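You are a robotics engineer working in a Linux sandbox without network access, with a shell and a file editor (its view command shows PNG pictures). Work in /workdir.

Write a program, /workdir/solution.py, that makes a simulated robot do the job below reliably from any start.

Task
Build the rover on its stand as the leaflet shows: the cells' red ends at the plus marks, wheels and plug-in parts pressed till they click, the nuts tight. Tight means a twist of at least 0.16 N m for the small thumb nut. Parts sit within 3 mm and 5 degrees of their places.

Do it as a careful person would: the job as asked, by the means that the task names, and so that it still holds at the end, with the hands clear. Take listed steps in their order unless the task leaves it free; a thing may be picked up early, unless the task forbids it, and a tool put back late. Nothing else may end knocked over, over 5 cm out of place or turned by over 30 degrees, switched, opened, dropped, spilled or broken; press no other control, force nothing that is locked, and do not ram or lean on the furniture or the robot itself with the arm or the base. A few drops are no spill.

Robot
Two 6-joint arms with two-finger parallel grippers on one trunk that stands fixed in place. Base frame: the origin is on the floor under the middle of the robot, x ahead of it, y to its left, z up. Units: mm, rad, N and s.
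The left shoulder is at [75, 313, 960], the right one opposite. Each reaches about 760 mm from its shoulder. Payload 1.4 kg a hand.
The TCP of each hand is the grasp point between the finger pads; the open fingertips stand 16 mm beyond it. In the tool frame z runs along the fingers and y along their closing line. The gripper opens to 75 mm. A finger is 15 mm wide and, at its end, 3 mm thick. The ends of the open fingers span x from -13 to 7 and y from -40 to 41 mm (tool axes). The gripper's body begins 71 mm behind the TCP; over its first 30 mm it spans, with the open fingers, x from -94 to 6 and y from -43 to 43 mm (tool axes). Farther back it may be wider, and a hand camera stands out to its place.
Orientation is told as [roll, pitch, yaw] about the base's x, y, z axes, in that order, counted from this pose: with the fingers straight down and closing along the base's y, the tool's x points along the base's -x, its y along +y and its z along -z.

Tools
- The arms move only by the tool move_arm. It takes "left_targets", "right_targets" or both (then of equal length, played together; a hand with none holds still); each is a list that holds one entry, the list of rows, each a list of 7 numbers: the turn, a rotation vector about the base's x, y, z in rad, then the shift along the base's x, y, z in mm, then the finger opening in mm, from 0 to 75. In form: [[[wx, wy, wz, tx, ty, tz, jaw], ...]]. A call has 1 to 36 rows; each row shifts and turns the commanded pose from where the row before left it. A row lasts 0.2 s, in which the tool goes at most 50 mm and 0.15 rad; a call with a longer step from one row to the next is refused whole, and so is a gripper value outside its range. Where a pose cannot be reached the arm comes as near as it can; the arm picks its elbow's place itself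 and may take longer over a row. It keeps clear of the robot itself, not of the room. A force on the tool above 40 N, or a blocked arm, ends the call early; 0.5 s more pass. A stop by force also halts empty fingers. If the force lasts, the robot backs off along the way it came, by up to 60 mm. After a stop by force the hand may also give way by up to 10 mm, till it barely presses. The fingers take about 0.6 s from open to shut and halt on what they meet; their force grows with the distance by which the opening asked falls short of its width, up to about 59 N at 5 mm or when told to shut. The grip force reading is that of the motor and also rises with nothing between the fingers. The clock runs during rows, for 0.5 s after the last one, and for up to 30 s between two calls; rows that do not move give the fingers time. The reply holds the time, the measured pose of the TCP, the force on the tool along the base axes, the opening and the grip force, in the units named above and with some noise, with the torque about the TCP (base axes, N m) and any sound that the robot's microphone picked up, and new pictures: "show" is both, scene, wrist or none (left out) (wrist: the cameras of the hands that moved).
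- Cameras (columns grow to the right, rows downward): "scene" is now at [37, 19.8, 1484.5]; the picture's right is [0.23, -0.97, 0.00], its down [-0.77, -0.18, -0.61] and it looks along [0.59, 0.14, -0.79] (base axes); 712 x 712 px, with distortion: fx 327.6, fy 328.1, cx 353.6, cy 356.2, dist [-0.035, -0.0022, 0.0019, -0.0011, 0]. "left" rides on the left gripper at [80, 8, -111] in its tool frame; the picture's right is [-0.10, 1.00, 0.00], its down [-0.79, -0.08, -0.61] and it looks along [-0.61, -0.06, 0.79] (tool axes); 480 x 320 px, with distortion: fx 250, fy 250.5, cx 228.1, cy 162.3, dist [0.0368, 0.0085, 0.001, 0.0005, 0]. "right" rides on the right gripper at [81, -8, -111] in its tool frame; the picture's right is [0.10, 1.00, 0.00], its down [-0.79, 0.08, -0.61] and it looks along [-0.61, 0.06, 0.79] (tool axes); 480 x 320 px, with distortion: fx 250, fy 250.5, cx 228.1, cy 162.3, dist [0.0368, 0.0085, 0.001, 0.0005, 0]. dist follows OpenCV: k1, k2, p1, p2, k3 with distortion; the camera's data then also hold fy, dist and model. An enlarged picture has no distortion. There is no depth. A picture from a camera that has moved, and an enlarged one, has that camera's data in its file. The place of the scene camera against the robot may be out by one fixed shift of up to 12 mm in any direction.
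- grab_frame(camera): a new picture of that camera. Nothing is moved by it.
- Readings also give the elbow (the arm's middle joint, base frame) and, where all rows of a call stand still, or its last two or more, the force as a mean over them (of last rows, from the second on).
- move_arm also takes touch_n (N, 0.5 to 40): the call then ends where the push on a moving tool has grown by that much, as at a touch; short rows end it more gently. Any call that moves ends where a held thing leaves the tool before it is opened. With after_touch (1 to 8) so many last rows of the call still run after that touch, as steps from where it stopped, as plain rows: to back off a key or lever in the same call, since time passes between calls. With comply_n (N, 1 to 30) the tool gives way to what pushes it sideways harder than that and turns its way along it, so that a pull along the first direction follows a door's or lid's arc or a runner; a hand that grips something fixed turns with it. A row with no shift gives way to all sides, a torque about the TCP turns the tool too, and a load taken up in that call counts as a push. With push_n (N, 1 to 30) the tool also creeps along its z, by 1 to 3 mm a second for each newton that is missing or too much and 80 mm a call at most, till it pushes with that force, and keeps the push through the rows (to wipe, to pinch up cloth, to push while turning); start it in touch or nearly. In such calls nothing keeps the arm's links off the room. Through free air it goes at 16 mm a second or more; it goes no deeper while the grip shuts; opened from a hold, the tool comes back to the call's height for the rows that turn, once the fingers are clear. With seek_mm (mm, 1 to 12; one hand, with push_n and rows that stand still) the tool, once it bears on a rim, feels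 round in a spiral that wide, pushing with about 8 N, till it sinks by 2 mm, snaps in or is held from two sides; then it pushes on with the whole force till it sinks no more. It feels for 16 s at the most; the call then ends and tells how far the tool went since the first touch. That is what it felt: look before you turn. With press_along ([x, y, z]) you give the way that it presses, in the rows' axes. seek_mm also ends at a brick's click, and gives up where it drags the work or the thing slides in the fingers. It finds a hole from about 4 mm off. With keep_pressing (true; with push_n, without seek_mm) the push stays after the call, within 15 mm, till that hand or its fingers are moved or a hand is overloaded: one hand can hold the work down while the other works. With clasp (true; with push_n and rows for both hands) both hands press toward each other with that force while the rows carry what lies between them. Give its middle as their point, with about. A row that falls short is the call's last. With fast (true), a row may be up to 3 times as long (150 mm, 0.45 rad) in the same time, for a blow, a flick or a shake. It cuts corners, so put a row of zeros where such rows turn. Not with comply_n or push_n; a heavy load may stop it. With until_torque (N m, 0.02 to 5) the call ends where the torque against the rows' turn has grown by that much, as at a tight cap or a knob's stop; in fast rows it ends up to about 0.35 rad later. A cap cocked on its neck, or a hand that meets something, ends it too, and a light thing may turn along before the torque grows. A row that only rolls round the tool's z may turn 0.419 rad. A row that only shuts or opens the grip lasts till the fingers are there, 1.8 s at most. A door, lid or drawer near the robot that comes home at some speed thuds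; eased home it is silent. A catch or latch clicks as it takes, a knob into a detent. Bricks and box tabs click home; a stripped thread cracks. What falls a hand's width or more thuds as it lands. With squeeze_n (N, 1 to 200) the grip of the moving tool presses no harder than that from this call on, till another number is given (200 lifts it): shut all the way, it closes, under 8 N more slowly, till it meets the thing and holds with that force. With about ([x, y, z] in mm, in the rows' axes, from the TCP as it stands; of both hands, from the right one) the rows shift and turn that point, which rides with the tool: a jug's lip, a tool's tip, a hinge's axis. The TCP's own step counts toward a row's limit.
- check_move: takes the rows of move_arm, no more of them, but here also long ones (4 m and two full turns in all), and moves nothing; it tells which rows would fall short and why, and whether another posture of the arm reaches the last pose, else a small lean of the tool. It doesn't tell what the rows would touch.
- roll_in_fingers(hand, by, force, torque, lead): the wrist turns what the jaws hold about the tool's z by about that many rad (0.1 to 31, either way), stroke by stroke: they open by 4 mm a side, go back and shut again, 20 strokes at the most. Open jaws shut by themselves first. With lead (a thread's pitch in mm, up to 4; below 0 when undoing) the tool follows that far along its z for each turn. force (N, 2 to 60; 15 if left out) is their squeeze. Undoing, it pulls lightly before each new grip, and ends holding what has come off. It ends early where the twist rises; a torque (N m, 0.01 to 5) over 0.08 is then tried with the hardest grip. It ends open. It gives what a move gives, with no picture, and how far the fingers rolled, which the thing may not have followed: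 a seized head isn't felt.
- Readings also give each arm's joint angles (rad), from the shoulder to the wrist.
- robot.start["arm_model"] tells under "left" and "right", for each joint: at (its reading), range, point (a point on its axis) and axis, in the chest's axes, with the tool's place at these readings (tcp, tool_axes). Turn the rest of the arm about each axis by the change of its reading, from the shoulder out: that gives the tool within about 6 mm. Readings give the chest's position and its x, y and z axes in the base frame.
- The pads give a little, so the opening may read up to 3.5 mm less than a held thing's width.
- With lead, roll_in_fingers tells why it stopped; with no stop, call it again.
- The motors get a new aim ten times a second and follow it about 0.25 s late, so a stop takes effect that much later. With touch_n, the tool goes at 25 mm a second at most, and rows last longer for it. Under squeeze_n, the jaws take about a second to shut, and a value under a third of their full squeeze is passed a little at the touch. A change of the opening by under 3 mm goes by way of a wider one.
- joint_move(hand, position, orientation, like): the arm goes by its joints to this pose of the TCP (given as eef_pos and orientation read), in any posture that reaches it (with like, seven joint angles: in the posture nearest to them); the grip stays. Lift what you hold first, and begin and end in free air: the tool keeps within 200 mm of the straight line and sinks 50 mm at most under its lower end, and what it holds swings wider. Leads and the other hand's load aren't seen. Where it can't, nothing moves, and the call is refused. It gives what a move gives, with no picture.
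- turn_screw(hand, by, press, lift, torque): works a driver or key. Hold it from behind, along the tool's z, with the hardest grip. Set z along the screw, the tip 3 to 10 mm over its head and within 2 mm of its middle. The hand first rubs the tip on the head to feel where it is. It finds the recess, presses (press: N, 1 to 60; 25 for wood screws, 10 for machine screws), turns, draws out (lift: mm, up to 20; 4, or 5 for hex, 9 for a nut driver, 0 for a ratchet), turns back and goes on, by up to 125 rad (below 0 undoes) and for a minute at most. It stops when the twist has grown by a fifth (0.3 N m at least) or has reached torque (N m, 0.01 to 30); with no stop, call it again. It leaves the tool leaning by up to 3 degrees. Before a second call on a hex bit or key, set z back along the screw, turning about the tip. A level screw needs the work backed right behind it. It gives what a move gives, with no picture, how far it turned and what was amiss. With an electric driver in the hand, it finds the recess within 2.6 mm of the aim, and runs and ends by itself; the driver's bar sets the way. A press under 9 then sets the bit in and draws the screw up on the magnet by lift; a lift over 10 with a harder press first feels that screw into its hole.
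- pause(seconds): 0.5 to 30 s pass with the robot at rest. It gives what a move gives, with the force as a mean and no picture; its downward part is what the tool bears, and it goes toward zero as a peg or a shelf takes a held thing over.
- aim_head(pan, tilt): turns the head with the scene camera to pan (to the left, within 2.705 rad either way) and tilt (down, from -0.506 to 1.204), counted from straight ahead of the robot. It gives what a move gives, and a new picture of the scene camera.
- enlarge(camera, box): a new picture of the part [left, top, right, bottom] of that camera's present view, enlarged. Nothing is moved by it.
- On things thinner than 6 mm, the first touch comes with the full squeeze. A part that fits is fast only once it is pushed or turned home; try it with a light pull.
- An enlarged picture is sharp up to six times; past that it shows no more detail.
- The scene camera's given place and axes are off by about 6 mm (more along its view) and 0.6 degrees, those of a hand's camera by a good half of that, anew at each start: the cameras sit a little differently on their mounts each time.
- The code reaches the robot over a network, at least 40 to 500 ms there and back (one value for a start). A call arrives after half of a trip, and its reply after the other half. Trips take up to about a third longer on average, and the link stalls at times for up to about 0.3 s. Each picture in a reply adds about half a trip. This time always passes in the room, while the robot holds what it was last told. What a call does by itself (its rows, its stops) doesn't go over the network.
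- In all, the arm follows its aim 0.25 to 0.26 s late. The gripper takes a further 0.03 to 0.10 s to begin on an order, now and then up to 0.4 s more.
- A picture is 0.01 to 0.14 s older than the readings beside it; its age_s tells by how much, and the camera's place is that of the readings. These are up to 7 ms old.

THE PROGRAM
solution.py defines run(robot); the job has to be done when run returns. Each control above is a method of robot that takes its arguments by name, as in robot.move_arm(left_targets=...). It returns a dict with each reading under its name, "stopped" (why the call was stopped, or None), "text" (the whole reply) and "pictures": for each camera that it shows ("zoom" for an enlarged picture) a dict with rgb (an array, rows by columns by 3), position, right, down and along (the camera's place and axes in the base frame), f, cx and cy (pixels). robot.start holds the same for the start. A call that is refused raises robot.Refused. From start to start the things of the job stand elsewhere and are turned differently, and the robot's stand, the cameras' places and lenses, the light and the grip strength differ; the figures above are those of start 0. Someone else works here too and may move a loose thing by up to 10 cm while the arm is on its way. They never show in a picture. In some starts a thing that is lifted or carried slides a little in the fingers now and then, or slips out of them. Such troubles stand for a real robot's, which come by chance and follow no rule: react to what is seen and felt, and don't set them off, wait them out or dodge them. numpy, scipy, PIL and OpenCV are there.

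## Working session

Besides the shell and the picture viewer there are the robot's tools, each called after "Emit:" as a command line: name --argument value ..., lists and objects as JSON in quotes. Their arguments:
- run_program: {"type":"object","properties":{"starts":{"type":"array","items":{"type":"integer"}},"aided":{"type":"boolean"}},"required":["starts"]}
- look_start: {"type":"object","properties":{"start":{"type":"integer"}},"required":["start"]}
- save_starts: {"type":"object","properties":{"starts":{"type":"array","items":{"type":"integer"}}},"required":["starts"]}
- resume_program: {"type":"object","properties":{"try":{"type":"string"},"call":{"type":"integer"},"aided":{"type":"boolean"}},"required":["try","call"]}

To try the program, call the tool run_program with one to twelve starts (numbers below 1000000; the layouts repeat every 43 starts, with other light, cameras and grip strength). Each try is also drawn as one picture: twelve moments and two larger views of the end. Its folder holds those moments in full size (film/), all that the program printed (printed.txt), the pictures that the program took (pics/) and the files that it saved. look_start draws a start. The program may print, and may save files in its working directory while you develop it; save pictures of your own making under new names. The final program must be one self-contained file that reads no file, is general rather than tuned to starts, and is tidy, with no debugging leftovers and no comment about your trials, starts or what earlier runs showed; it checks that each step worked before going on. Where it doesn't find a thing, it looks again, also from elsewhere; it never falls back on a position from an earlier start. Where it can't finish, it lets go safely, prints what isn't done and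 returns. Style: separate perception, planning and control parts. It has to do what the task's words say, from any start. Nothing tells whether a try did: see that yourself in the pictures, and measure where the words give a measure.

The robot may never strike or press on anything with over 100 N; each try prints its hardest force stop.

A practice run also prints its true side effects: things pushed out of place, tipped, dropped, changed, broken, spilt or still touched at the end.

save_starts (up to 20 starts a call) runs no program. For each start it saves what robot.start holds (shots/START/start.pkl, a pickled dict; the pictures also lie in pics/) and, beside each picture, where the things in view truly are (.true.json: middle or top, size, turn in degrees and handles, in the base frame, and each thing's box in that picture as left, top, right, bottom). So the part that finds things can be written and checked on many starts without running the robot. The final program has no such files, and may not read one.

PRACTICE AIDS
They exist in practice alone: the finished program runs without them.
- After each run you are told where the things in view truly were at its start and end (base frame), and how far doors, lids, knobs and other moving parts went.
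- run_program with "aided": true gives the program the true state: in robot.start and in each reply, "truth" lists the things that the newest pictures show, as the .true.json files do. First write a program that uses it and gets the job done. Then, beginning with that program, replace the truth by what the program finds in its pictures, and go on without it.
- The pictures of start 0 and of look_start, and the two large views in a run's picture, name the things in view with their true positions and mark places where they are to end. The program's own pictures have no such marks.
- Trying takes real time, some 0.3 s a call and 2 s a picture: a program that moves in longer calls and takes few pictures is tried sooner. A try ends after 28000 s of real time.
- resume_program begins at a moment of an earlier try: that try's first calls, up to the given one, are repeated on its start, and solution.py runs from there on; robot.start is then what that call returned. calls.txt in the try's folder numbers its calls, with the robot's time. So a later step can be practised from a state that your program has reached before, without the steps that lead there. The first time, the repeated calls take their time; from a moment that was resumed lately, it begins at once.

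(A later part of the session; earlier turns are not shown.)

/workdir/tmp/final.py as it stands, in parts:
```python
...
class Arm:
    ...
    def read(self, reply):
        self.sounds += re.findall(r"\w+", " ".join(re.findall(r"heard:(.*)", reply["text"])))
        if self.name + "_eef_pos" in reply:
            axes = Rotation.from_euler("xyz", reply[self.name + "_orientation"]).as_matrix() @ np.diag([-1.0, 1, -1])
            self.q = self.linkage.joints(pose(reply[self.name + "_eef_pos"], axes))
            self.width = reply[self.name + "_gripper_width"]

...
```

Emit:
run_program --starts '[2,7,8,15,16,17,18,19,43,44,47,54]'

```text
start 2: the program ran to its end; ended at 1384 s after 802 calls; force stops 0; side effects: none; picture: runs/022_start2/film.png
truly, at the start (base frame, mm): gear motor middle [452.0, 103.0, 762.0], turned -92.0 degrees; gear motor middle [336.0, -235.0, 762.0], turned -86.0 degrees; spacer middle [526.0, 188.0, 764.0], turned 86.0 degrees; spacer middle [559.0, 189.0, 764.0], turned 91.0 degrees; spacer middle [618.0, 197.0, 754.0], turned -73.0 degrees; rover deck middle [523.0, -329.0, 769.0], turned -87.0 degrees; rover cell middle [320.0, 211.0, 759.0], turned -91.0 degrees; rover cell middle [375.0, 210.0, 759.0], turned -91.0 degrees; ball caster middle [606.0, -19.0, 753.0], turned -17.0 degrees; line sensor middle [381.0, 85.0, 760.0], turned -91.0 degrees; drive wheel middle [458.0, 218.0, 778.0], turned 179.0 degrees; drive wheel middle [358.0, -359.0, 778.0], turned -177.0 degrees; small thumb nut middle [405.0, -202.0, 756.0], turned -87.0 degrees; small thumb nut middle [407.0, -262.0, 756.0], turned -87.0 degrees; small thumb nut middle [410.0, -322.0, 756.0], turned -87.0 degrees; control module middle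 [462.0, -209.0, 760.0], turned -87.0 degrees
truly, at the end (base frame, mm): gear motor middle [506.0, -31.0, 788.0], turned 90.0 degrees; gear motor middle [506.0, -120.0, 788.0], turned 91.0 degrees; spacer middle [461.0, -132.0, 789.0], turned 133.0 degrees; spacer middle [537.0, -75.0, 789.0], turned -38.0 degrees; rover deck middle [487.0, -75.0, 810.0], turned -90.0 degrees; rover cell middle [435.0, -75.0, 784.0], turned -90.0 degrees; rover cell middle [470.0, -75.0, 784.0], turned -90.0 degrees; ball caster middle [402.0, -75.0, 773.0], turned -4.0 degrees; line sensor middle [377.0, -75.0, 776.0], turned -91.0 degrees; drive wheel middle [506.0, 2.0, 787.0], turned 180.0 degrees; drive wheel middle [506.0, -152.0, 787.0], turned 177.0 degrees; small thumb nut middle [537.0, -75.0, 814.0], turned 168.0 degrees; small thumb nut middle [451.0, -25.0, 814.0], turned 31.0 degrees; small thumb nut middle [451.0, -125.0, 814.0], turned 173.0 degrees; control module middle [487.0, -75.0, 822.0], turned -90.0 degrees; distance sensor middle [438.0, -75.0, 829.0], turned -90.0 degrees

start 7: the program ran to its end; ended at 1854 s after 878 calls; force stops 0; side effects: none; picture: runs/022_start7/film.png
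truly, at the start (base frame, mm): gear motor middle [515.0, 165.0, 762.0], turned -90.0 degrees; gear motor middle [380.0, -194.0, 762.0], turned -88.0 degrees; spacer middle [613.0, 241.0, 764.0], turned -91.0 degrees; spacer middle [619.0, 280.0, 764.0], turned -24.0 degrees; spacer middle [600.0, 150.0, 764.0], turned -90.0 degrees; rover deck middle [562.0, -298.0, 769.0], turned -90.0 degrees; rover cell middle [381.0, 270.0, 759.0], turned -90.0 degrees; rover cell middle [436.0, 270.0, 759.0], turned -90.0 degrees; ball caster middle [637.0, 203.0, 763.0], turned -176.0 degrees; line sensor middle [445.0, 145.0, 760.0], turned -90.0 degrees; drive wheel middle [519.0, 280.0, 778.0], turned -180.0 degrees; drive wheel middle [396.0, -320.0, 778.0], turned -180.0 degrees; small thumb nut middle [450.0, -165.0, 756.0], turned -90.0 degrees; small thumb nut middle [450.0, -225.0, 756.0], turned -90.0 degrees; small thumb nut middle [450.0, -285.0, 756.0], turned -90.0 degrees; control module middle [507.0, -175.0, 760.0], turned -90.0 degrees
truly, at the end (base frame, mm): gear motor middle [555.0, -69.0, 788.0], turned 90.0 degrees; spacer middle [501.0, -74.0, 789.0], turned 15.0 degrees; rover deck middle [537.0, -24.0, 810.0], turned -90.0 degrees; rover cell middle [485.0, -25.0, 784.0], turned -90.0 degrees; ball caster middle [452.0, -25.0, 773.0], turned -144.0 degrees; line sensor middle [427.0, -25.0, 776.0], turned -90.0 degrees; drive wheel middle [556.0, 52.0, 787.0], turned 179.0 degrees; drive wheel middle [555.0, -102.0, 787.0], turned 1.0 degrees; small thumb nut middle [587.0, -25.0, 814.0], turned -19.0 degrees; small thumb nut middle [501.0, 25.0, 814.0], turned 177.0 degrees; small thumb nut middle [501.0, -75.0, 814.0], turned -175.0 degrees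; control module middle [537.0, -24.0, 821.0], turned -91.0 degrees; distance sensor middle [488.0, -24.0, 829.0], turned -91.0 degrees; beacon middle [579.0, -65.0, 826.0], turned -70.0 degrees; orange t-shirt middle [521.0, -496.0, 793.0]; folded orange t-shirt middle [530.0, -503.0, 771.0], turned -89.0 degrees

start 8: the program ran to its end; ended at 1673 s after 959 calls; force stops 0; side effects: none; picture: runs/022_start8/film.png
truly, at the start (base frame, mm): gear motor middle [515.0, 64.0, 762.0], turned -91.0 degrees; gear motor middle [378.0, -286.0, 762.0], turned -87.0 degrees; spacer middle [559.0, 139.0, 764.0], turned -93.0 degrees; spacer middle [503.0, 146.0, 764.0], turned 172.0 degrees; spacer middle [329.0, 160.0, 754.0], turned 174.0 degrees; rover deck middle [562.0, -385.0, 769.0], turned -88.0 degrees; rover cell middle [381.0, 170.0, 759.0], turned -90.0 degrees; rover cell middle [436.0, 170.0, 759.0], turned -90.0 degrees; ball caster middle [363.0, -59.0, 753.0], turned -104.0 degrees; line sensor middle [445.0, 45.0, 760.0], turned -90.0 degrees; drive wheel middle [519.0, 180.0, 778.0], turned -180.0 degrees; drive wheel middle [397.0, -411.0, 778.0], turned -178.0 degrees; small thumb nut middle [447.0, -255.0, 756.0], turned -88.0 degrees; small thumb nut middle [448.0, -315.0, 756.0], turned -88.0 degrees; small thumb nut middle [450.0, -375.0, 756.0], turned -88.0 degrees; control module middle [504.0, -263.0, 760.0], turned -88.0 degrees
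truly, at the end (base frame, mm): gear motor middle [557.0, -169.0, 788.0], turned -90.0 degrees; gear motor middle [556.0, -81.0, 788.0], turned -90.0 degrees; spacer middle [501.0, -75.0, 789.0], turned -105.0 degrees; spacer middle [501.0, -175.0, 789.0], turned -18.0 degrees; spacer middle [587.0, -125.0, 789.0], turned -100.0 degrees; rover deck middle [538.0, -125.0, 810.0], turned -90.0 degrees; rover cell middle [485.0, -125.0, 784.0], turned -90.0 degrees; rover cell middle [520.0, -125.0, 784.0], turned -90.0 degrees; ball caster middle [452.0, -125.0, 773.0], turned -113.0 degrees; line sensor middle [427.0, -125.0, 776.0], turned -90.0 degrees; drive wheel middle [556.0, -48.0, 787.0], turned -180.0 degrees; drive wheel middle [557.0, -202.0, 787.0], turned 177.0 degrees; small thumb nut middle [587.0, -125.0, 814.0], turned 7.0 degrees; small thumb nut middle [501.0, -75.0, 814.0], turned -74.0 degrees; small thumb nut middle [501.0, -175.0, 814.0], turned -115.0 degrees; control module middle [538.0, -125.0, 822.0], turned -90.0 degrees

start 15: the program ran to its end; ended at 1429 s after 862 calls; force stops 0; side effects: none; picture: runs/022_start15/film.png
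truly, at the start (base frame, mm): gear motor middle [453.0, 38.0, 762.0], turned -91.0 degrees; gear motor middle [357.0, -292.0, 762.0], turned -85.0 degrees; spacer middle [510.0, 148.0, 764.0], turned 165.0 degrees; spacer middle [538.0, 83.0, 764.0], turned -90.0 degrees; spacer middle [653.0, 150.0, 754.0], turned -57.0 degrees; rover deck middle [545.0, -384.0, 769.0], turned -86.0 degrees; rover cell middle [320.0, 144.0, 759.0], turned -90.0 degrees; rover cell middle [375.0, 144.0, 759.0], turned -90.0 degrees; ball caster middle [627.0, -51.0, 753.0], turned -106.0 degrees; line sensor middle [383.0, 19.0, 760.0], turned -90.0 degrees; drive wheel middle [457.0, 153.0, 778.0], turned 180.0 degrees; drive wheel middle [381.0, -416.0, 778.0], turned -176.0 degrees; small thumb nut middle [425.0, -258.0, 756.0], turned -86.0 degrees; small thumb nut middle [429.0, -318.0, 756.0], turned -86.0 degrees; small thumb nut middle [432.0, -378.0, 756.0], turned -86.0 degrees; control module middle [482.0, -265.0, 760.0], turned -86.0 degrees
truly, at the end (base frame, mm): gear motor middle [506.0, -81.0, 788.0], turned 89.0 degrees; gear motor middle [506.0, -170.0, 787.0], turned 100.0 degrees; spacer middle [537.0, -125.0, 789.0], turned 53.0 degrees; spacer middle [456.0, -183.0, 789.0], turned -67.0 degrees; rover deck middle [487.0, -125.0, 810.0], turned -90.0 degrees; rover cell middle [435.0, -125.0, 784.0], turned -90.0 degrees; rover cell middle [470.0, -125.0, 784.0], turned -90.0 degrees; ball caster middle [402.0, -125.0, 773.0], turned -138.0 degrees; line sensor middle [377.0, -125.0, 776.0], turned -90.0 degrees; drive wheel middle [506.0, -49.0, 787.0], turned 179.0 degrees; drive wheel middle [506.0, -202.0, 787.0], turned -180.0 degrees; small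 thumb nut middle [537.0, -125.0, 814.0], turned 54.0 degrees; small thumb nut middle [451.0, -75.0, 814.0], turned -94.0 degrees; small thumb nut middle [451.0, -175.0, 814.0], turned 131.0 degrees; control module middle [487.0, -125.0, 822.0], turned -90.0 degrees; distance sensor middle [438.0, -125.0, 829.0], turned -90.0 degrees

start 16: the program ran to its end; ended at 1247 s after 744 calls; force stops 0; side effects: none; picture: runs/022_start16/film.png
truly, at the start (base frame, mm): gear motor middle [415.0, 214.0, 762.0], turned -91.0 degrees; gear motor middle [267.0, -123.0, 762.0], turned -93.0 degrees; spacer middle [466.0, 312.0, 764.0], turned -1.0 degrees; spacer middle [567.0, 332.0, 754.0], turned -80.0 degrees; spacer middle [500.0, 200.0, 764.0], turned -90.0 degrees; rover deck middle [441.0, -239.0, 769.0], turned -94.0 degrees; rover cell middle [281.0, 320.0, 759.0], turned -90.0 degrees; rover cell middle [336.0, 320.0, 759.0], turned -90.0 degrees; ball caster middle [219.0, 178.0, 753.0], turned 158.0 degrees; line sensor middle [345.0, 195.0, 760.0], turned -90.0 degrees; drive wheel middle [419.0, 330.0, 778.0], turned -180.0 degrees; drive wheel middle [274.0, -249.0, 778.0], turned 176.0 degrees; small thumb nut middle [338.0, -98.0, 756.0], turned -94.0 degrees; small thumb nut middle [334.0, -158.0, 756.0], turned -94.0 degrees; small thumb nut middle [330.0, -218.0, 756.0], turned -94.0 degrees; control module middle [395.0, -112.0, 760.0], turned -94.0 degrees
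truly, at the end (base frame, mm): gear motor middle [455.0, -20.0, 788.0], turned 90.0 degrees; spacer middle [400.0, -24.0, 789.0], turned -73.0 degrees; rover deck middle [436.0, 26.0, 810.0], turned -90.0 degrees; rover cell middle [385.0, 25.0, 784.0], turned -90.0 degrees; ball caster middle [352.0, 25.0, 773.0], turned -161.0 degrees; line sensor middle [327.0, 25.0, 776.0], turned -90.0 degrees; drive wheel middle [456.0, 102.0, 787.0], turned 178.0 degrees; drive wheel middle [455.0, -52.0, 787.0], turned 178.0 degrees; small thumb nut middle [487.0, 25.0, 814.0], turned 58.0 degrees; small thumb nut middle [401.0, 75.0, 814.0], turned 49.0 degrees; small thumb nut middle [401.0, -25.0, 814.0], turned 58.0 degrees; control module middle [436.0, 26.0, 821.0], turned -90.0 degrees; distance sensor middle [387.0, 26.0, 829.0], turned -90.0 degrees; beacon middle [478.0, -15.0, 826.0], turned 141.0 degrees; orange t-shirt middle [420.0, -447.0, 793.0]; folded orange t-shirt middle [430.0, -453.0, 771.0], turned -89.0 degrees

start 17: the program ran to its end; ended at 1568 s after 1007 calls; force stops 0; side effects: none; picture: runs/022_start17/film.png
truly, at the start (base frame, mm): gear motor middle [415.0, 65.0, 762.0], turned -91.0 degrees; gear motor middle [274.0, -280.0, 762.0], turned -91.0 degrees; spacer middle [598.0, 146.0, 754.0], turned 127.0 degrees; spacer middle [568.0, 179.0, 754.0], turned 50.0 degrees; spacer middle [507.0, 177.0, 764.0], turned -55.0 degrees; rover deck middle [450.0, -392.0, 769.0], turned -93.0 degrees; rover cell middle [281.0, 170.0, 759.0], turned -90.0 degrees; rover cell middle [336.0, 170.0, 759.0], turned -90.0 degrees; ball caster middle [306.0, 74.0, 763.0], turned 110.0 degrees; line sensor middle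 [230.0, 157.0, 755.0], turned 11.0 degrees; drive wheel middle [419.0, 180.0, 778.0], turned -180.0 degrees; drive wheel middle [284.0, -406.0, 778.0], turned 177.0 degrees; small thumb nut middle [345.0, -254.0, 756.0], turned -93.0 degrees; small thumb nut middle [342.0, -314.0, 756.0], turned -93.0 degrees; small thumb nut middle [339.0, -374.0, 756.0], turned -93.0 degrees; control module middle [401.0, -267.0, 760.0], turned -93.0 degrees
truly, at the end (base frame, mm): gear motor middle [456.0, -80.0, 788.0], turned 90.0 degrees; gear motor middle [456.0, -169.0, 788.0], turned 90.0 degrees; spacer middle [487.0, -125.0, 789.0], turned -71.0 degrees; spacer middle [401.0, -75.0, 789.0], turned 164.0 degrees; spacer middle [402.0, -174.0, 789.0], turned 56.0 degrees; rover deck middle [437.0, -125.0, 810.0], turned -90.0 degrees; rover cell middle [420.0, -124.0, 784.0], turned -90.0 degrees; rover cell middle [385.0, -124.0, 784.0], turned -90.0 degrees; ball caster middle [352.0, -124.0, 773.0], turned 60.0 degrees; line sensor middle [327.0, -124.0, 776.0], turned -90.0 degrees; drive wheel middle [456.0, -47.0, 787.0], turned 3.0 degrees; drive wheel middle [456.0, -202.0, 787.0], turned 178.0 degrees; small thumb nut middle [487.0, -124.0, 814.0], turned -120.0 degrees; small thumb nut middle [401.0, -74.0, 814.0], turned 160.0 degrees; small thumb nut middle [401.0, -174.0, 814.0], turned 77.0 degrees; control module middle [437.0, -125.0, 822.0], turned -90.0 degrees

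start 18: the program ran to its end; ended at 1867 s after 1113 calls; force stops 0; side effects: none; picture: runs/022_start18/film.png
truly, at the start (base frame, mm): gear motor middle [515.0, 165.0, 762.0], turned -91.0 degrees; gear motor middle [412.0, -190.0, 762.0], turned -89.0 degrees; spacer middle [652.0, 242.0, 754.0], turned -45.0 degrees; spacer middle [588.0, 262.0, 764.0], turned -30.0 degrees; spacer middle [317.0, 296.0, 754.0], turned -180.0 degrees; rover deck middle [594.0, -294.0, 769.0], turned -90.0 degrees; rover cell middle [381.0, 270.0, 759.0], turned -90.0 degrees; rover cell middle [436.0, 270.0, 759.0], turned -90.0 degrees; ball caster middle [405.0, 93.0, 763.0], turned -5.0 degrees; line sensor middle [445.0, 145.0, 760.0], turned -90.0 degrees; drive wheel middle [519.0, 280.0, 778.0], turned -180.0 degrees; drive wheel middle [428.0, -316.0, 778.0], turned -180.0 degrees; small thumb nut middle [482.0, -161.0, 756.0], turned -90.0 degrees; small thumb nut middle [482.0, -221.0, 756.0], turned -90.0 degrees; small thumb nut middle [482.0, -281.0, 756.0], turned -90.0 degrees; control module middle [539.0, -171.0, 760.0], turned -90.0 degrees
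truly, at the end (base frame, mm): gear motor middle [556.0, -70.0, 787.0], turned 99.0 degrees; spacer middle [501.0, -75.0, 789.0], turned -26.0 degrees; rover deck middle [538.0, -25.0, 810.0], turned -90.0 degrees; rover cell middle [485.0, -25.0, 784.0], turned -90.0 degrees; ball caster middle [452.0, -25.0, 773.0], turned -96.0 degrees; line sensor middle [427.0, -25.0, 776.0], turned -90.0 degrees; drive wheel middle [556.0, 52.0, 787.0], turned 175.0 degrees; drive wheel middle [556.0, -103.0, 787.0], turned 0.0 degrees; small thumb nut middle [587.0, -25.0, 814.0], turned 125.0 degrees; small thumb nut middle [501.0, 25.0, 814.0], turned -172.0 degrees; small thumb nut middle [501.0, -75.0, 814.0], turned -149.0 degrees; control module middle [538.0, -25.0, 821.0], turned -90.0 degrees; distance sensor middle [489.0, -25.0, 829.0], turned -90.0 degrees; beacon middle [579.0, -66.0, 826.0], turned -80.0 degrees; orange t-shirt middle [521.0, -496.0, 793.0]; folded orange t-shirt middle [530.0, -503.0, 771.0], turned -89.0 degrees

start 19: the program ran to its end; ended at 2317 s after 1232 calls; force stops 0; side effects: none; picture: runs/022_start19/film.png
truly, at the start (base frame, mm): gear motor middle [512.0, 147.0, 762.0], turned -93.0 degrees; gear motor middle [393.0, -179.0, 762.0], turned -87.0 degrees; spacer middle [566.0, 229.0, 764.0], turned -166.0 degrees; spacer middle [350.0, 239.0, 764.0], turned -126.0 degrees; spacer middle [511.0, 230.0, 764.0], turned -149.0 degrees; rover deck middle [577.0, -279.0, 769.0], turned -89.0 degrees; rover cell middle [382.0, 257.0, 759.0], turned -92.0 degrees; rover cell middle [437.0, 255.0, 759.0], turned -92.0 degrees; ball caster middle [332.0, 10.0, 753.0], turned 55.0 degrees; line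 sensor middle [442.0, 130.0, 760.0], turned -92.0 degrees; drive wheel middle [520.0, 263.0, 778.0], turned 178.0 degrees; drive wheel middle [412.0, -304.0, 778.0], turned -179.0 degrees; small thumb nut middle [462.0, -148.0, 756.0], turned -89.0 degrees; small thumb nut middle [464.0, -208.0, 756.0], turned -89.0 degrees; small thumb nut middle [465.0, -268.0, 756.0], turned -89.0 degrees; control module middle [520.0, -157.0, 760.0], turned -89.0 degrees
truly, at the end (base frame, mm): gear motor middle [556.0, -69.0, 788.0], turned 90.0 degrees; spacer middle [501.0, -74.0, 789.0], turned -66.0 degrees; rover deck middle [537.0, -25.0, 810.0], turned -90.0 degrees; rover cell middle [485.0, -25.0, 784.0], turned -90.0 degrees; ball caster middle [452.0, -25.0, 773.0], turned -105.0 degrees; line sensor middle [427.0, -25.0, 776.0], turned -90.0 degrees; drive wheel middle [556.0, 52.0, 787.0], turned 179.0 degrees; drive wheel middle [556.0, -102.0, 787.0], turned 175.0 degrees; small thumb nut middle [497.0, -94.0, 746.0], turned -100.0 degrees; small thumb nut middle [587.0, -25.0, 814.0], turned 142.0 degrees; small thumb nut middle [501.0, 25.0, 814.0], turned 69.0 degrees; control module middle [520.0, -157.0, 760.0], turned -89.0 degrees; distance sensor middle [577.0, -156.0, 767.0], turned -89.0 degrees; beacon middle [629.0, -155.0, 764.0], turned -89.0 degrees; orange t-shirt middle [520.0, -497.0, 793.0]; folded orange t-shirt middle [530.0, -503.0, 771.0], turned -89.0 degrees
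failed right nut

start 43: the program ran to its end; ended at 764 s after 610 calls; force stops 0; side effects: none; picture: runs/022_start43/film.png
truly, at the start (base frame, mm): gear motor middle [578.0, 241.0, 762.0], turned -92.0 degrees; gear motor middle [430.0, -94.0, 762.0], turned -89.0 degrees; spacer middle [390.0, 364.0, 746.0], turned -93.0 degrees; rover deck middle [612.0, -198.0, 769.0], turned -90.0 degrees; rover cell middle [446.0, 350.0, 759.0], turned -91.0 degrees; rover cell middle [501.0, 348.0, 759.0], turned -91.0 degrees; ball caster middle [378.0, 35.0, 753.0], turned 147.0 degrees; line sensor middle [507.0, 223.0, 760.0], turned -91.0 degrees; drive wheel middle [446.0, -220.0, 778.0], turned -180.0 degrees; small thumb nut middle [500.0, -65.0, 756.0], turned -90.0 degrees; small thumb nut middle [500.0, -125.0, 756.0], turned -90.0 degrees; small thumb nut middle [500.0, -185.0, 756.0], turned -90.0 degrees; control module middle [557.0, -75.0, 760.0], turned -90.0 degrees; distance sensor middle [615.0, -75.0, 767.0], turned -90.0 degrees; beacon middle [667.0, -75.0, 764.0], turned -90.0 degrees; orange t-shirt middle [570.0, -397.0, 793.0]
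truly, at the end (base frame, mm): gear motor middle [606.0, 120.0, 788.0], turned 90.0 degrees; gear motor middle [606.0, 30.0, 788.0], turned 90.0 degrees; spacer middle [539.0, 327.0, 764.0], turned 66.0 degrees; spacer middle [617.0, 326.0, 764.0], turned -12.0 degrees; spacer middle [398.0, 14.0, 746.0], turned -52.0 degrees; rover deck middle [612.0, -198.0, 769.0], turned -90.0 degrees; rover cell middle [535.0, 75.0, 784.0], turned -90.0 degrees; rover cell middle [570.0, 75.0, 784.0], turned -90.0 degrees; ball caster middle [502.0, 75.0, 773.0], turned -87.0 degrees; line sensor middle [477.0, 75.0, 776.0], turned -90.0 degrees; drive wheel middle [606.0, 152.0, 787.0], turned 179.0 degrees; drive wheel middle [606.0, -2.0, 787.0], turned 1.0 degrees; small thumb nut middle [500.0, -65.0, 756.0], turned -90.0 degrees; small thumb nut middle [500.0, -125.0, 756.0], turned -90.0 degrees; small thumb nut middle [500.0, -185.0, 756.0], turned -90.0 degrees; control module middle [557.0, -75.0, 760.0], turned -90.0 degrees
failed rear spacer

start 44: the program ran to its end; ended at 1501 s after 896 calls; force stops 0; side effects: none; picture: runs/022_start44/film.png
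truly, at the start (base frame, mm): gear motor middle [378.0, 194.0, 762.0], turned -92.0 degrees; gear motor middle [222.0, -132.0, 762.0], turned -89.0 degrees; spacer middle [504.0, 309.0, 764.0], turned 8.0 degrees; spacer middle [335.0, 310.0, 764.0], turned -83.0 degrees; spacer middle [383.0, 269.0, 764.0], turned 7.0 degrees; rover deck middle [404.0, -236.0, 769.0], turned -90.0 degrees; rover cell middle [247.0, 302.0, 759.0], turned -91.0 degrees; rover cell middle [302.0, 301.0, 759.0], turned -91.0 degrees; ball caster middle [209.0, 134.0, 763.0], turned -45.0 degrees; drive wheel middle [384.0, 309.0, 778.0], turned 179.0 degrees; drive wheel middle [238.0, -258.0, 778.0], turned -180.0 degrees; small thumb nut middle [292.0, -103.0, 756.0], turned -90.0 degrees; small thumb nut middle [292.0, -163.0, 756.0], turned -90.0 degrees; small thumb nut middle [292.0, -223.0, 756.0], turned -90.0 degrees; control module middle [349.0, -113.0, 760.0], turned -90.0 degrees; distance sensor middle [407.0, -113.0, 767.0], turned -90.0 degrees
truly, at the end (base frame, mm): gear motor middle [406.0, -20.0, 788.0], turned 89.0 degrees; spacer middle [351.0, -25.0, 789.0], turned 156.0 degrees; rover deck middle [387.0, 25.0, 810.0], turned -90.0 degrees; rover cell middle [335.0, 25.0, 784.0], turned -90.0 degrees; ball caster middle [302.0, 25.0, 773.0], turned -6.0 degrees; line sensor middle [277.0, 25.0, 776.0], turned -90.0 degrees; drive wheel middle [407.0, 102.0, 787.0], turned 178.0 degrees; drive wheel middle [406.0, -52.0, 787.0], turned 0.0 degrees; small thumb nut middle [437.0, 25.0, 814.0], turned -113.0 degrees; small thumb nut middle [352.0, 75.0, 814.0], turned 61.0 degrees; small thumb nut middle [351.0, -25.0, 814.0], turned 48.0 degrees; control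 module middle [387.0, 25.0, 821.0], turned -90.0 degrees; distance sensor middle [338.0, 25.0, 829.0], turned -90.0 degrees; beacon middle [429.0, -16.0, 826.0], turned 120.0 degrees; orange t-shirt middle [371.0, -447.0, 793.0]; folded orange t-shirt middle [380.0, -453.0, 771.0], turned -89.0 degrees

start 47: the program ran to its end; ended at 1643 s after 969 calls; force stops 0; side effects: none; picture: runs/022_start47/film.png
truly, at the start (base frame, mm): gear motor middle [465.0, 114.0, 762.0], turned -91.0 degrees; gear motor middle [303.0, -235.0, 762.0], turned -90.0 degrees; spacer middle [529.0, 193.0, 764.0], turned -163.0 degrees; spacer middle [611.0, 219.0, 754.0], turned 125.0 degrees; spacer middle [565.0, 216.0, 764.0], turned -173.0 degrees; rover deck middle [481.0, -345.0, 769.0], turned -92.0 degrees; rover cell middle [331.0, 220.0, 759.0], turned -90.0 degrees; rover cell middle [386.0, 220.0, 759.0], turned -90.0 degrees; ball caster middle [610.0, -42.0, 753.0], turned 102.0 degrees; line sensor middle [279.0, 222.0, 755.0], turned 174.0 degrees; drive wheel middle [469.0, 230.0, 778.0], turned -180.0 degrees; drive wheel middle [315.0, -361.0, 778.0], turned 178.0 degrees; small thumb nut middle [374.0, -208.0, 756.0], turned -92.0 degrees; small thumb nut middle [372.0, -268.0, 756.0], turned -92.0 degrees; small thumb nut middle [370.0, -328.0, 756.0], turned -92.0 degrees; control module middle [267.0, -430.0, 751.0], turned -155.0 degrees
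truly, at the end (base frame, mm): gear motor middle [506.0, -31.0, 788.0], turned 0.0 degrees; gear motor middle [506.0, -120.0, 788.0], turned 90.0 degrees; spacer middle [451.0, -25.0, 789.0], turned -37.0 degrees; spacer middle [537.0, -75.0, 789.0], turned -58.0 degrees; spacer middle [451.0, -126.0, 789.0], turned -83.0 degrees; rover deck middle [487.0, -75.0, 810.0], turned -89.0 degrees; rover cell middle [435.0, -75.0, 784.0], turned -90.0 degrees; rover cell middle [470.0, -75.0, 784.0], turned -90.0 degrees; ball caster middle [402.0, -75.0, 773.0], turned 143.0 degrees; line sensor middle [377.0, -75.0, 776.0], turned -89.0 degrees; drive wheel middle [506.0, 2.0, 787.0], turned 180.0 degrees; drive wheel middle [506.0, -152.0, 787.0], turned 177.0 degrees; small thumb nut middle [537.0, -75.0, 814.0], turned 40.0 degrees; small thumb nut middle [450.0, -25.0, 814.0], turned 164.0 degrees; small thumb nut middle [451.0, -125.0, 814.0], turned -139.0 degrees; control module middle [487.0, -75.0, 821.0], turned -90.0 degrees

start 54: the program ran to its end; ended at 2960 s after 1746 calls; force stops 0; side effects: none; picture: runs/022_start54/film.png
truly, at the start (base frame, mm): gear motor middle [396.0, 254.0, 762.0], turned -92.0 degrees; gear motor middle [282.0, -81.0, 762.0], turned -87.0 degrees; spacer middle [543.0, 353.0, 746.0], turned -93.0 degrees; spacer middle [481.0, 298.0, 764.0], turned -91.0 degrees; spacer middle [407.0, 332.0, 764.0], turned -168.0 degrees; rover deck middle [466.0, -181.0, 769.0], turned -89.0 degrees; rover cell middle [264.0, 362.0, 759.0], turned -91.0 degrees; rover cell middle [319.0, 361.0, 759.0], turned -91.0 degrees; ball caster middle [279.0, 67.0, 753.0], turned 120.0 degrees; line sensor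 middle [325.0, 236.0, 760.0], turned -91.0 degrees; drive wheel middle [402.0, 370.0, 778.0], turned 179.0 degrees; drive wheel middle [300.0, -206.0, 778.0], turned -179.0 degrees; small thumb nut middle [351.0, -50.0, 756.0], turned -89.0 degrees; small thumb nut middle [352.0, -110.0, 756.0], turned -89.0 degrees; small thumb nut middle [353.0, -170.0, 756.0], turned -89.0 degrees; control module middle [408.0, -59.0, 760.0], turned -89.0 degrees
truly, at the end (base frame, mm): rover deck middle [488.0, 162.0, 807.0], turned -53.0 degrees; rover cell middle [451.0, 124.0, 780.0], turned -53.0 degrees; ball caster middle [427.0, 102.0, 768.0], turned -49.0 degrees; drive wheel middle [461.0, 228.0, 769.0], turned 142.0 degrees; drive wheel middle [553.0, 110.0, 805.0], turned -64.0 degrees; small thumb nut middle [527.0, 192.0, 812.0], turned 151.0 degrees; small thumb nut middle [430.0, 178.0, 797.0], turned -50.0 degrees; small thumb nut middle [488.0, 101.0, 822.0], turned 94.0 degrees; control module middle [405.0, -80.0, 780.0], turned -63.0 degrees; distance sensor middle [446.0, 135.0, 823.0], turned -52.0 degrees; beacon middle [543.0, 159.0, 833.0], turned -42.0 degrees; orange t-shirt middle [421.0, -397.0, 793.0]; parts board middle [362.0, 346.0, 753.0], turned -79.0 degrees; folded orange t-shirt middle [430.0, -403.0, 771.0], turned -89.0 degrees; folded orange t-shirt middle [438.0, -398.0, 750.0], turned -91.0 degrees
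failed control module
```

```bash
cd /workdir; cat dev/s.sh; for s in 2 7 8 15 16 17 18 19 43 44 47 54; do echo "== $s"; grep "!!\|FAST" runs/022_start$s/log.txt | cut -c1-110 | awk '{n=$1; $1=""; c[$0]=c[$0]" "n; if(!($0 in o)){o[$0]=++k; t[k]=$0}} END{for(i=1;i<=k;i++) print t[i], "@" c[t[i]]}' | cut -c1-200; done
```

```text
#!/bin/bash
# s.sh run start : troubles and steps
grep -E "===|!!|FAST|levelled|Error|stopped in|pop|thud|crack" /workdir/runs/$(printf %03d $1)_start$2/log.txt | grep -v "torque grew" | sed 's/ cpu.*//' | cut -c1-${3:-130}
== 2
 !! The cell has not gone in. @ 50
 !! The distance sensor has not gone in. @ 758
== 7
 !! The cell has not gone in. @ 52 96
 !! control module: the control module has not stayed where it was put @ 839
 FAST 1.92 2.50 @ 872
== 8
 !! The motor has not gone in. @ 202 216 231 247
 !! left motor: no place is found for the motor @ 249
 !! The beacon has not gone in. @ 877
== 15
 !! The caster has not gone in. @ 168
 !! The spacer has not gone in. @ 428 439 450
== 16
== 17
 !! The line sensor has not gone in. @ 151 165 175 186 272 286
 !! line sensor: the fingers have not shut on the line sensor as they should @ 213
 !! The spacer has not gone in. @ 536 558
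 !! left spacer: the spacer has not stayed where it was put @ 570
== 18
 !! The cell has not gone in. @ 57
 !! caster: the caster has not stayed where it was put @ 165
 !! rear spacer: the spacer has not stayed where it was put @ 416
 !! rear spacer: the spacer is not where it was @ 423
 !! The spacer has not gone in. @ 473 485 499
 !! right spacer: no hand can get at the spacer @ 549
 !! The nut has not gone in. @ 676 697 715
== 19
 !! rear spacer: the spacer is not where it was @ 301
 !! rear nut: the nut has slipped @ 454
 !! The nut has not gone in. @ 493 748 767 782 801 842 857
 !! right nut: no hand can get at the nut @ 694 697
 !! right nut: the fingers have not shut on the nut as they should @ 710
 !! right nut: the fingers have lost the nut @ 889 903 917 931 944 958 971
 !! right nut: the nut is nowhere to be seen @ 1013 1055 1099 1143 1187 1231
== 43
 !! left motor: the motor has slipped @ 207
== 44
 !! The motor has not gone in. @ 242
 !! The nut has not gone in. @ 477 646
 !! rear nut: no place is found for the nut @ 479
 !! left nut: no place is found for the nut @ 598
 !! right nut: the fingers have lost the nut @ 765
== 47
 !! The cell has not gone in. @ 57
 !! The caster has not gone in. @ 173
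 !! The motor has not gone in. @ 224 240 253
 !! left motor: no place is found for the motor @ 255
 !! The wheel has not gone in. @ 396
== 54
 !! control module: the left hand's camera does not make out the control module or the bench @ 781
 !! control module: the control module is nowhere to be seen @ 843 899 955 1012 1068 1124 1181 1238 1294 1351 1408 1464 1521 1577 1633 1689 1745
```

```bash
cd /workdir; awk '$1+0>=735 && $1+0<=800 || /^   \[7[4-9]/' runs/022_start54/log.txt | cut -c1-190; grep -n "^7[6-9][0-9] " runs/022_start54/trace.txt | cut -d: -f2 | cut -c1-200; ls runs/022_start54 runs/022_start54/film
```

```text
736   look l <-0.1 -0.1 0.1 | -1.6 -0.6 -0.7> 0.78 698 
736 locate distance sensor <0.1 -0.0 0.2 | 0.2 -0.5 -0.1> True [0.92] 552
739   look l <-0.2 -0.0 0.1 | 0.7 0.8 0.5> 0.77 782 
739 locate distance sensor <-0.0 0.4 0.1 | -0.4 -0.1 0.0> True [0.91] 600
742 down <0.1 0.0 -0.1 | -1.0 1.3 0.7>
745 shut 43.00 43.60 <-0.1 -0.5 -0.1 | 1.3 -0.8 3.7> <-0.1 -0.4 -0.2 | 1.4 -1.0 4.3>
747   look l <0.0 0.1 0.1 | 0.0 0.7 -0.4> 0.76 799 
747 grasped <-0.1 0.1 -2.3 | 0.1 0.8 0.1> 0.91 581
751   look l <0.0 -0.4 -0.2 | -1.6 -1.3 -1.4> 0.85 1095 
751 hold <0.0 -0.3 -0.1 | -0.1 0.0 0.0> 0.86 609
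754   look l <0.0 -0.1 0.0 | -0.2 -0.1 -0.1> 0.83 1260 
754 hold <-0.1 -0.2 0.1 | -0.0 0.0 -0.1> 0.88 613
755 ready <0.4 0.3 0.2 | -0.3 0.2 -0.5>
756 probe 2.17 <-0.0 -0.1 0.1 | -0.4 0.2 1.5> 7.20
   [757 move_arm ] heard: snap
757 pushed 16 <-0.0 0.0 -0.1 | -0.4 -0.5 0.8>
761   look l <-0.1 -0.0 0.0 | -0.2 -0.1 -1.1> 0.82 1285 
761 left <-0.1 -0.3 0.3 | -0.3 0.3 0.5> 0.94 575
761 === distance sensor OK t 1288 cpu 78 real 2368
761 carry control module left cost 0.2 w44 +12 +14 (14, 0, 37, 0.32) (14, 0, 37, 0.32) from [422. -47. 739.]
766   look l <-0.2 -0.0 -0.0 | -0.4 0.5 0.8> 0.85 802 
766 locate control module <0.5 -0.4 0.2 | 1.0 0.3 -0.3> True [0.92] 462
769   look l <0.0 -0.1 0.1 | 0.9 1.4 -0.5> 0.80 762 
769 locate control module <-0.1 -0.5 -0.1 | 1.2 0.0 0.3> True [0.79] 485
771 down <0.2 -0.1 0.0 | 0.3 1.1 0.4>
772 shut 44.50 44 <0.3 0.2 -0.0 | -1.8 1.2 -3.1> <0.1 0.3 -0.1 | -2.1 0.2 -3.5>
774   look l <0.1 0.2 -0.1 | 0.1 -1.0 0.3> 0.81 823 
774 grasped <-0.3 -0.0 -0.5 | -1.2 -1.5 -0.0> 0.83 503
778   look FAILED l <0.0 -0.2 -0.1 | -2.2 3.6 1.5> 0.09 783
781   look FAILED l <1.5 -0.3 0.9 | -5.9 -2.5 2.9> 0.09 806
781 !! control module: the left hand's camera does not make out the control module or the bench
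   [785 move_arm {'touch_n': 5}] stopped in row 2 (left hand): touch
795 doubted control module [428.3 -72.6 748.9] 1.00 True 0.93
797   look FAILED l <-2.0 0.9 0.3 | 2.4 -12.4 -0.5> 0.15 695
799   look FAILED l <-2.3 1.1 -0.2 | 2.4 -13.4 1.8> 0.17 692
764 t1292.2 l rows 10 sum [0.01, 0.17, -0.03, 12.36, -136.03, -68.01] jaw 56 pos [405.3, -68.3, 822.1] ori [-0.078, -0.246, 0.068] F [-4.6, 5.5, 0.5] w 56.1
767 t1294.2 l rows 4 sum [0.02, -0.01, 0.01, -0.6, 0.92, -31.5] jaw 56 pos [402.3, -67.4, 791.1] ori [-0.067, -0.25, 0.072] F [-0.5, -0.6, 0.0] w 56.1
770 t1295.5 l rows 1 sum [-0.0, -0.01, -0.01, 1.71, -2.91, 4.08] jaw 56 pos [403.0, -68.6, 792.9] ori [-0.068, -0.251, 0.066] F [-2.6, 1.8, -0.3] w 56.1
771 t1296.9 l rows 4 sum [0.0, -0.0, 0.01, -0.87, 0.21, -17.43] jaw 56 pos [403.9, -69.0, 778.5] ori [-0.066, -0.262, 0.068] F [2.9, -3.5, 0.3] w 56.1
772 t1298.7 l rows 3 sum [0.0, 0.0, 0.0, 0.0, 0.0, 0.0] jaw 0 pos [401.7, -68.9, 775.0] ori [-0.063, -0.257, 0.066] F [0.3, -0.7, 0.4] w 44.5
775 t1301.0 l rows 6 sum [-0.01, -0.0, -0.0, 1.02, 0.27, 37.41] jaw 0 pos [395.0, -60.8, 787.1] ori [-0.026, -0.227, 0.061] F [5.2, -4.5, -7.3] w 44.8
776 t1304.4 l rows 11 sum [-0.0, -0.01, -0.02, 32.15, 135.27, 54.27] jaw 0 pos [435.5, 60.4, 870.3] ori [-0.099, -0.269, 0.044] F [-1.6, 0.3, 0.2] w 43.5
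779 t1306.8 r rows 1 sum [0, 0, 0, 0, 0, 0] jaw 0 pos [232.0, -478.3, 1023.0] ori [-0.002, -0.002, -0.003] F [1.0, -0.3, 0.6] w 35.5
782 t1309.1 l rows 4 sum [0.0, 0.0, 0.0, 0.0, 0.0, 0.0] jaw 0 pos [435.6, 60.5, 870.3] ori [-0.099, -0.269, 0.044] F [-1.5, -0.1, -0.4] w 43.5
783 t1311.0 l rows 6 sum [-0.02, -0.02, -0.0, 1.82, -2.78, 30.34] jaw 0 pos [436.2, 62.3, 891.1] ori [-0.089, -0.27, 0.046] F [-0.2, -0.9, -0.2] w 43.5
784 t1313.0 l rows 7 sum [0.02, 0.03, 0.03, -34.28, -130.71, -89.09] jaw 0 pos [405.4, -71.3, 817.7] ori [-0.083, -0.273, 0.072] F [1.8, -2.0, 3.5] w 43.5
785 t1314.0 l rows 12 sum [0.0, 0.03, -0.0, -3.3, 4.1, -43.61] jaw 0 pos [406.1, -69.2, 818.3] ori [-0.077, -0.263, 0.072] F [1.3, -2.0, 0.2] w 43.2
786 t1315.2 l rows 2 sum [0.0, 0.0, 0.0, 0.0, 0.0, 0.0] jaw 53 pos [404.9, -68.1, 818.7] ori [-0.07, -0.26, 0.07] F [-1.2, 1.1, 0.6] w 53.0
787 t1320.3 l rows 22 sum [0.07, 0.27, -0.04, -177.6, 548.15, 202.75] jaw 53 pos [228.5, 484.1, 1020.1] ori [0.012, 0.005, 0.0] F [0.7, 1.4, 0.8] w 53.0
796 t1329.8 l rows 24 sum [0.37, -0.03, -2.57, 91.0, -418.73, -167.12] jaw 75 pos [317.8, 62.8, 856.4] ori [0.051, 0.253, -2.585] F [-1.5, 3.3, -0.4] w 74.9
798 t1331.8 r rows 1 sum [0, 0, 0, 0, 0, 0] jaw 0 pos [232.1, -478.4, 1023.0] ori [-0.002, -0.002, -0.003] F [-0.1, -0.4, 0.4] w 35.5
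runs/022_start54:
calls.txt
film
film.png
log.txt
looks.pkl
pics
printed.txt
solution.py
trace.txt

runs/022_start54/film:
00_0s.png
01_59s.png
02_151s.png
03_246s.png
04_474s.png
05_747s.png
06_1027s.png
07_1270s.png
08_1743s.png
09_2154s.png
10_2791s.png
11_2960s.png
```

View /workdir/runs/022_start54/film.png

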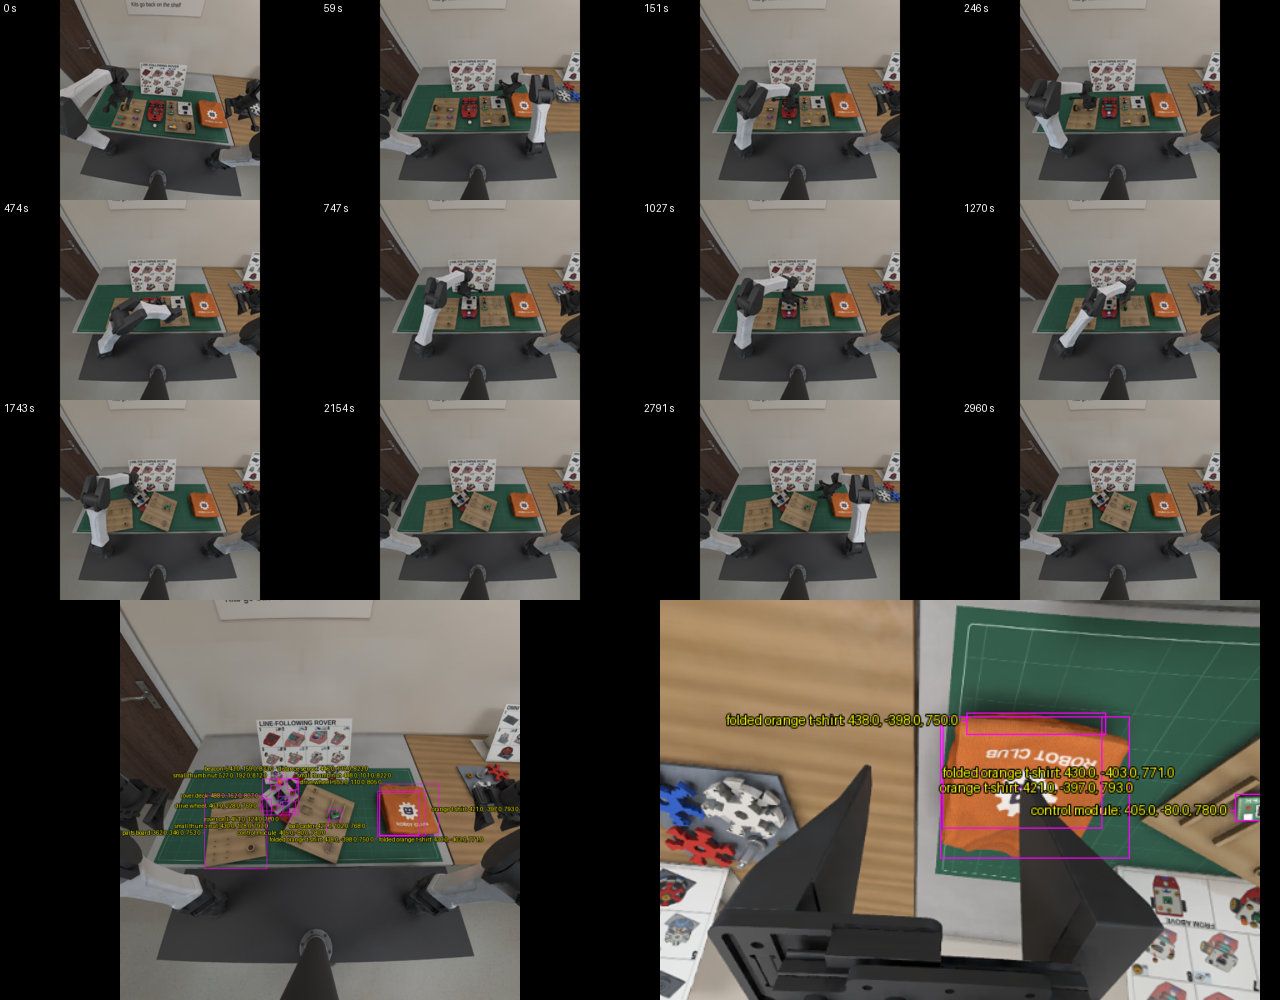

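```bash
cd /workdir; cat > tmp/t_lift.py <<'EOF'
import re,glob,sys,numpy as np
res=[]
for d in sorted(glob.glob('/workdir/runs/02[0-9]_start*')):
    try: tr=open(d+'/trace.txt').read().split('\n'); log=open(d+'/log.txt').read().split('\n')
    except: continue
    T={}
    for l in tr:
        m=re.match(r'(\d+) t\S+ (\w) rows (\d+) sum \[(.*?)\] jaw (\d+) pos \[(.*?)\] ori \[(.*?)\] F \[(.*?)\] w (\S+)',l)
        if m: T[int(m[1])]=[np.array(list(map(float,m[k].split(',')))) for k in (4,6,7,8)]
    seat=''
    for i,l in enumerate(log):
        if ' carry ' in l: seat=' '.join(l.split()[2:4])
        if re.match(r'\d+ grasped',l):
            n=int(l.split()[0]); a=max(k for k in T if k<n); b=min([k for k in T if k>n],default=None)
            if b is None: continue
            lag=T[b][0][3:]-(T[b][1]-T[a][1]); shut=[x for x in log[i-4:i] if ' shut ' in x]
            res.append((np.linalg.norm(lag),d[-11:],b,seat,lag.round(1),T[b][0][5],T[b][3],shut[-1].split('>')[1] if shut else ''))
res.sort(key=lambda r:-r[0]); print(len(res),np.percentile([r[0] for r in res],[50,90,99]),np.percentile([r[4][2] for r in res],[1,10,50,90,99]))
for r in res[:22]: print(*[f'{x:.1f}' if isinstance(x,float) else x for x in r])
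EOF
python3 tmp/t_lift.py; python3 dev/replay.py 22/54 both 769 774 778
```

```text
461 [ 6.70795051 11.69796991 21.72506272] [ 0.56  2.4   6.1  11.   19.84]
998.9 /021_start0 204 left motor [-203.9 -939.5  271.3] 25.8 [ 0.9  0.5 -3.6]  <0.3 -0.8 -0.3 | 2.6 1.5 0.1
29.7 /021_start0 1114 control module [ 7.5 -5.4 28.2] 32.9 [ 0.6  0.1 -4.3]  <0.1 -0.1 0.1 | -0.2 0.2 -2.0
27.6 022_start54 775 control module [ 7.7 -7.8 25.3] 37.4 [ 5.2 -4.5 -7.3]  <0.1 0.3 -0.1 | -2.1 0.2 -3.5
24.9 022_start47 205 left motor [ 6.8  8.4 22.5] 41.6 [ 1.2  0.7 -1.5]  <0.4 -0.1 0.1 | 0.9 1.5 4.4
22.4 /022_start8 191 left motor [ 6.1  5.7 20.8] 40.3 [-0.3 -0.2 -1.4]  <0.4 -0.4 -0.1 | 2.1 1.4 2.7
21.3 /021_start0 275 right motor [ 7.  -6.  19.2] 37.0 [ 0.7  0.  -2.5]  <0.1 -0.1 0.0 | 0.7 0.4 0.4
17.2 021_start10 213 left motor [ 2.8 -2.3 16.8] 41.6 [-0.2  0.6 -1.8]  <-0.3 0.8 -0.3 | -0.1 -0.3 6.9
17.1 /021_start4 356 left motor [ 5.6  4.9 15.4] 35.3 [ 0.   0.3 -2.1]  <0.1 -0.1 0.3 | 0.7 0.7 -0.5
16.4 022_start15 783 beacon right [ 1.4 -1.2 16.2] 38.5 [ 0.2 -0.2 -1.3]  <0.1 0.1 -0.2 | 1.3 -1.8 -0.5
15.3 022_start15 487 deck right [ 5.5  0.4 14.2] 28.7 [ 1.6  0.2 -1.5]  <-0.1 0.0 0.1 | 0.1 0.5 -0.1
15.2 022_start18 623 deck right [ 7.2  0.8 13.4] 28.2 [-0.6 -0.4 -1.2]  <0.2 -0.4 0.0 | 1.3 -0.2 0.3
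14.9 021_start13 196 left motor [ 4.7  4.5 13.4] 34.4 [ 0.6  0.3 -1.3]  <0.2 0.0 -0.1 | 0.1 0.4 1.1
14.6 /021_start0 491 deck right [ 6.8  2.1 12.8] 24.0 [ 0.4 -0.4 -1.9]  <0.1 -0.0 -0.0 | 0.4 0.3 -0.0
14.5 /021_start0 1054 beacon right [ 3.6  1.5 14. ] 34.2 [ 0.5  0.3 -0.5]  <0.0 0.1 0.1 | -0.2 0.2 -0.5
14.1 /022_start2 141 caster left [ 2.8 -2.6 13.6] 59.3 [-1.4  0.3 -1.5]  <-0.1 0.0 0.0 | -0.1 -0.3 0.4
14.0 021_start12 455 rear nut [ 2.2 -3.2 13.4] 28.8 [ 0.3 -0.4 -0.9]  <-0.1 0.1 0.1 | 0.5 -0.5 0.2
13.9 /021_start6 712 left nut [ 2.8 -2.3 13.5] 30.2 [ 0.1  0.2 -0.6]  <-0.0 -0.0 0.1 | 0.9 0.1 0.1
13.8 /021_start0 617 rear nut [ 4.9 -2.1 12.7] 29.5 [-0.7 -0.2 -1. ]  <-0.2 0.0 -0.1 | 0.0 0.2 -0.1
13.6 021_start12 423 deck right [ 7.3  1.5 11.4] 25.9 [-0.7  0.4 -0.9]  <-0.3 0.3 -0.0 | -0.1 -0.1 -1.6
13.4 /021_start9 179 left motor [ 3.6 -1.  12.8] 35.5 [-3.3  0.4 -2.2]  <0.1 -0.1 -0.2 | -0.4 0.5 -0.4
13.2 021_start13 451 deck right [ 4.4  0.  12.5] 28.8 [-0.3 -0.1 -1. ]  <0.1 -0.1 0.0 | 0.3 0.0 0.2
13.2 /021_start4 289 caster left [ 2.6 -3.  12.6] 58.9 [-3.4  1.9 -1.4]  <-0.0 0.3 -0.2 | 0.2 0.5 -0.4
```

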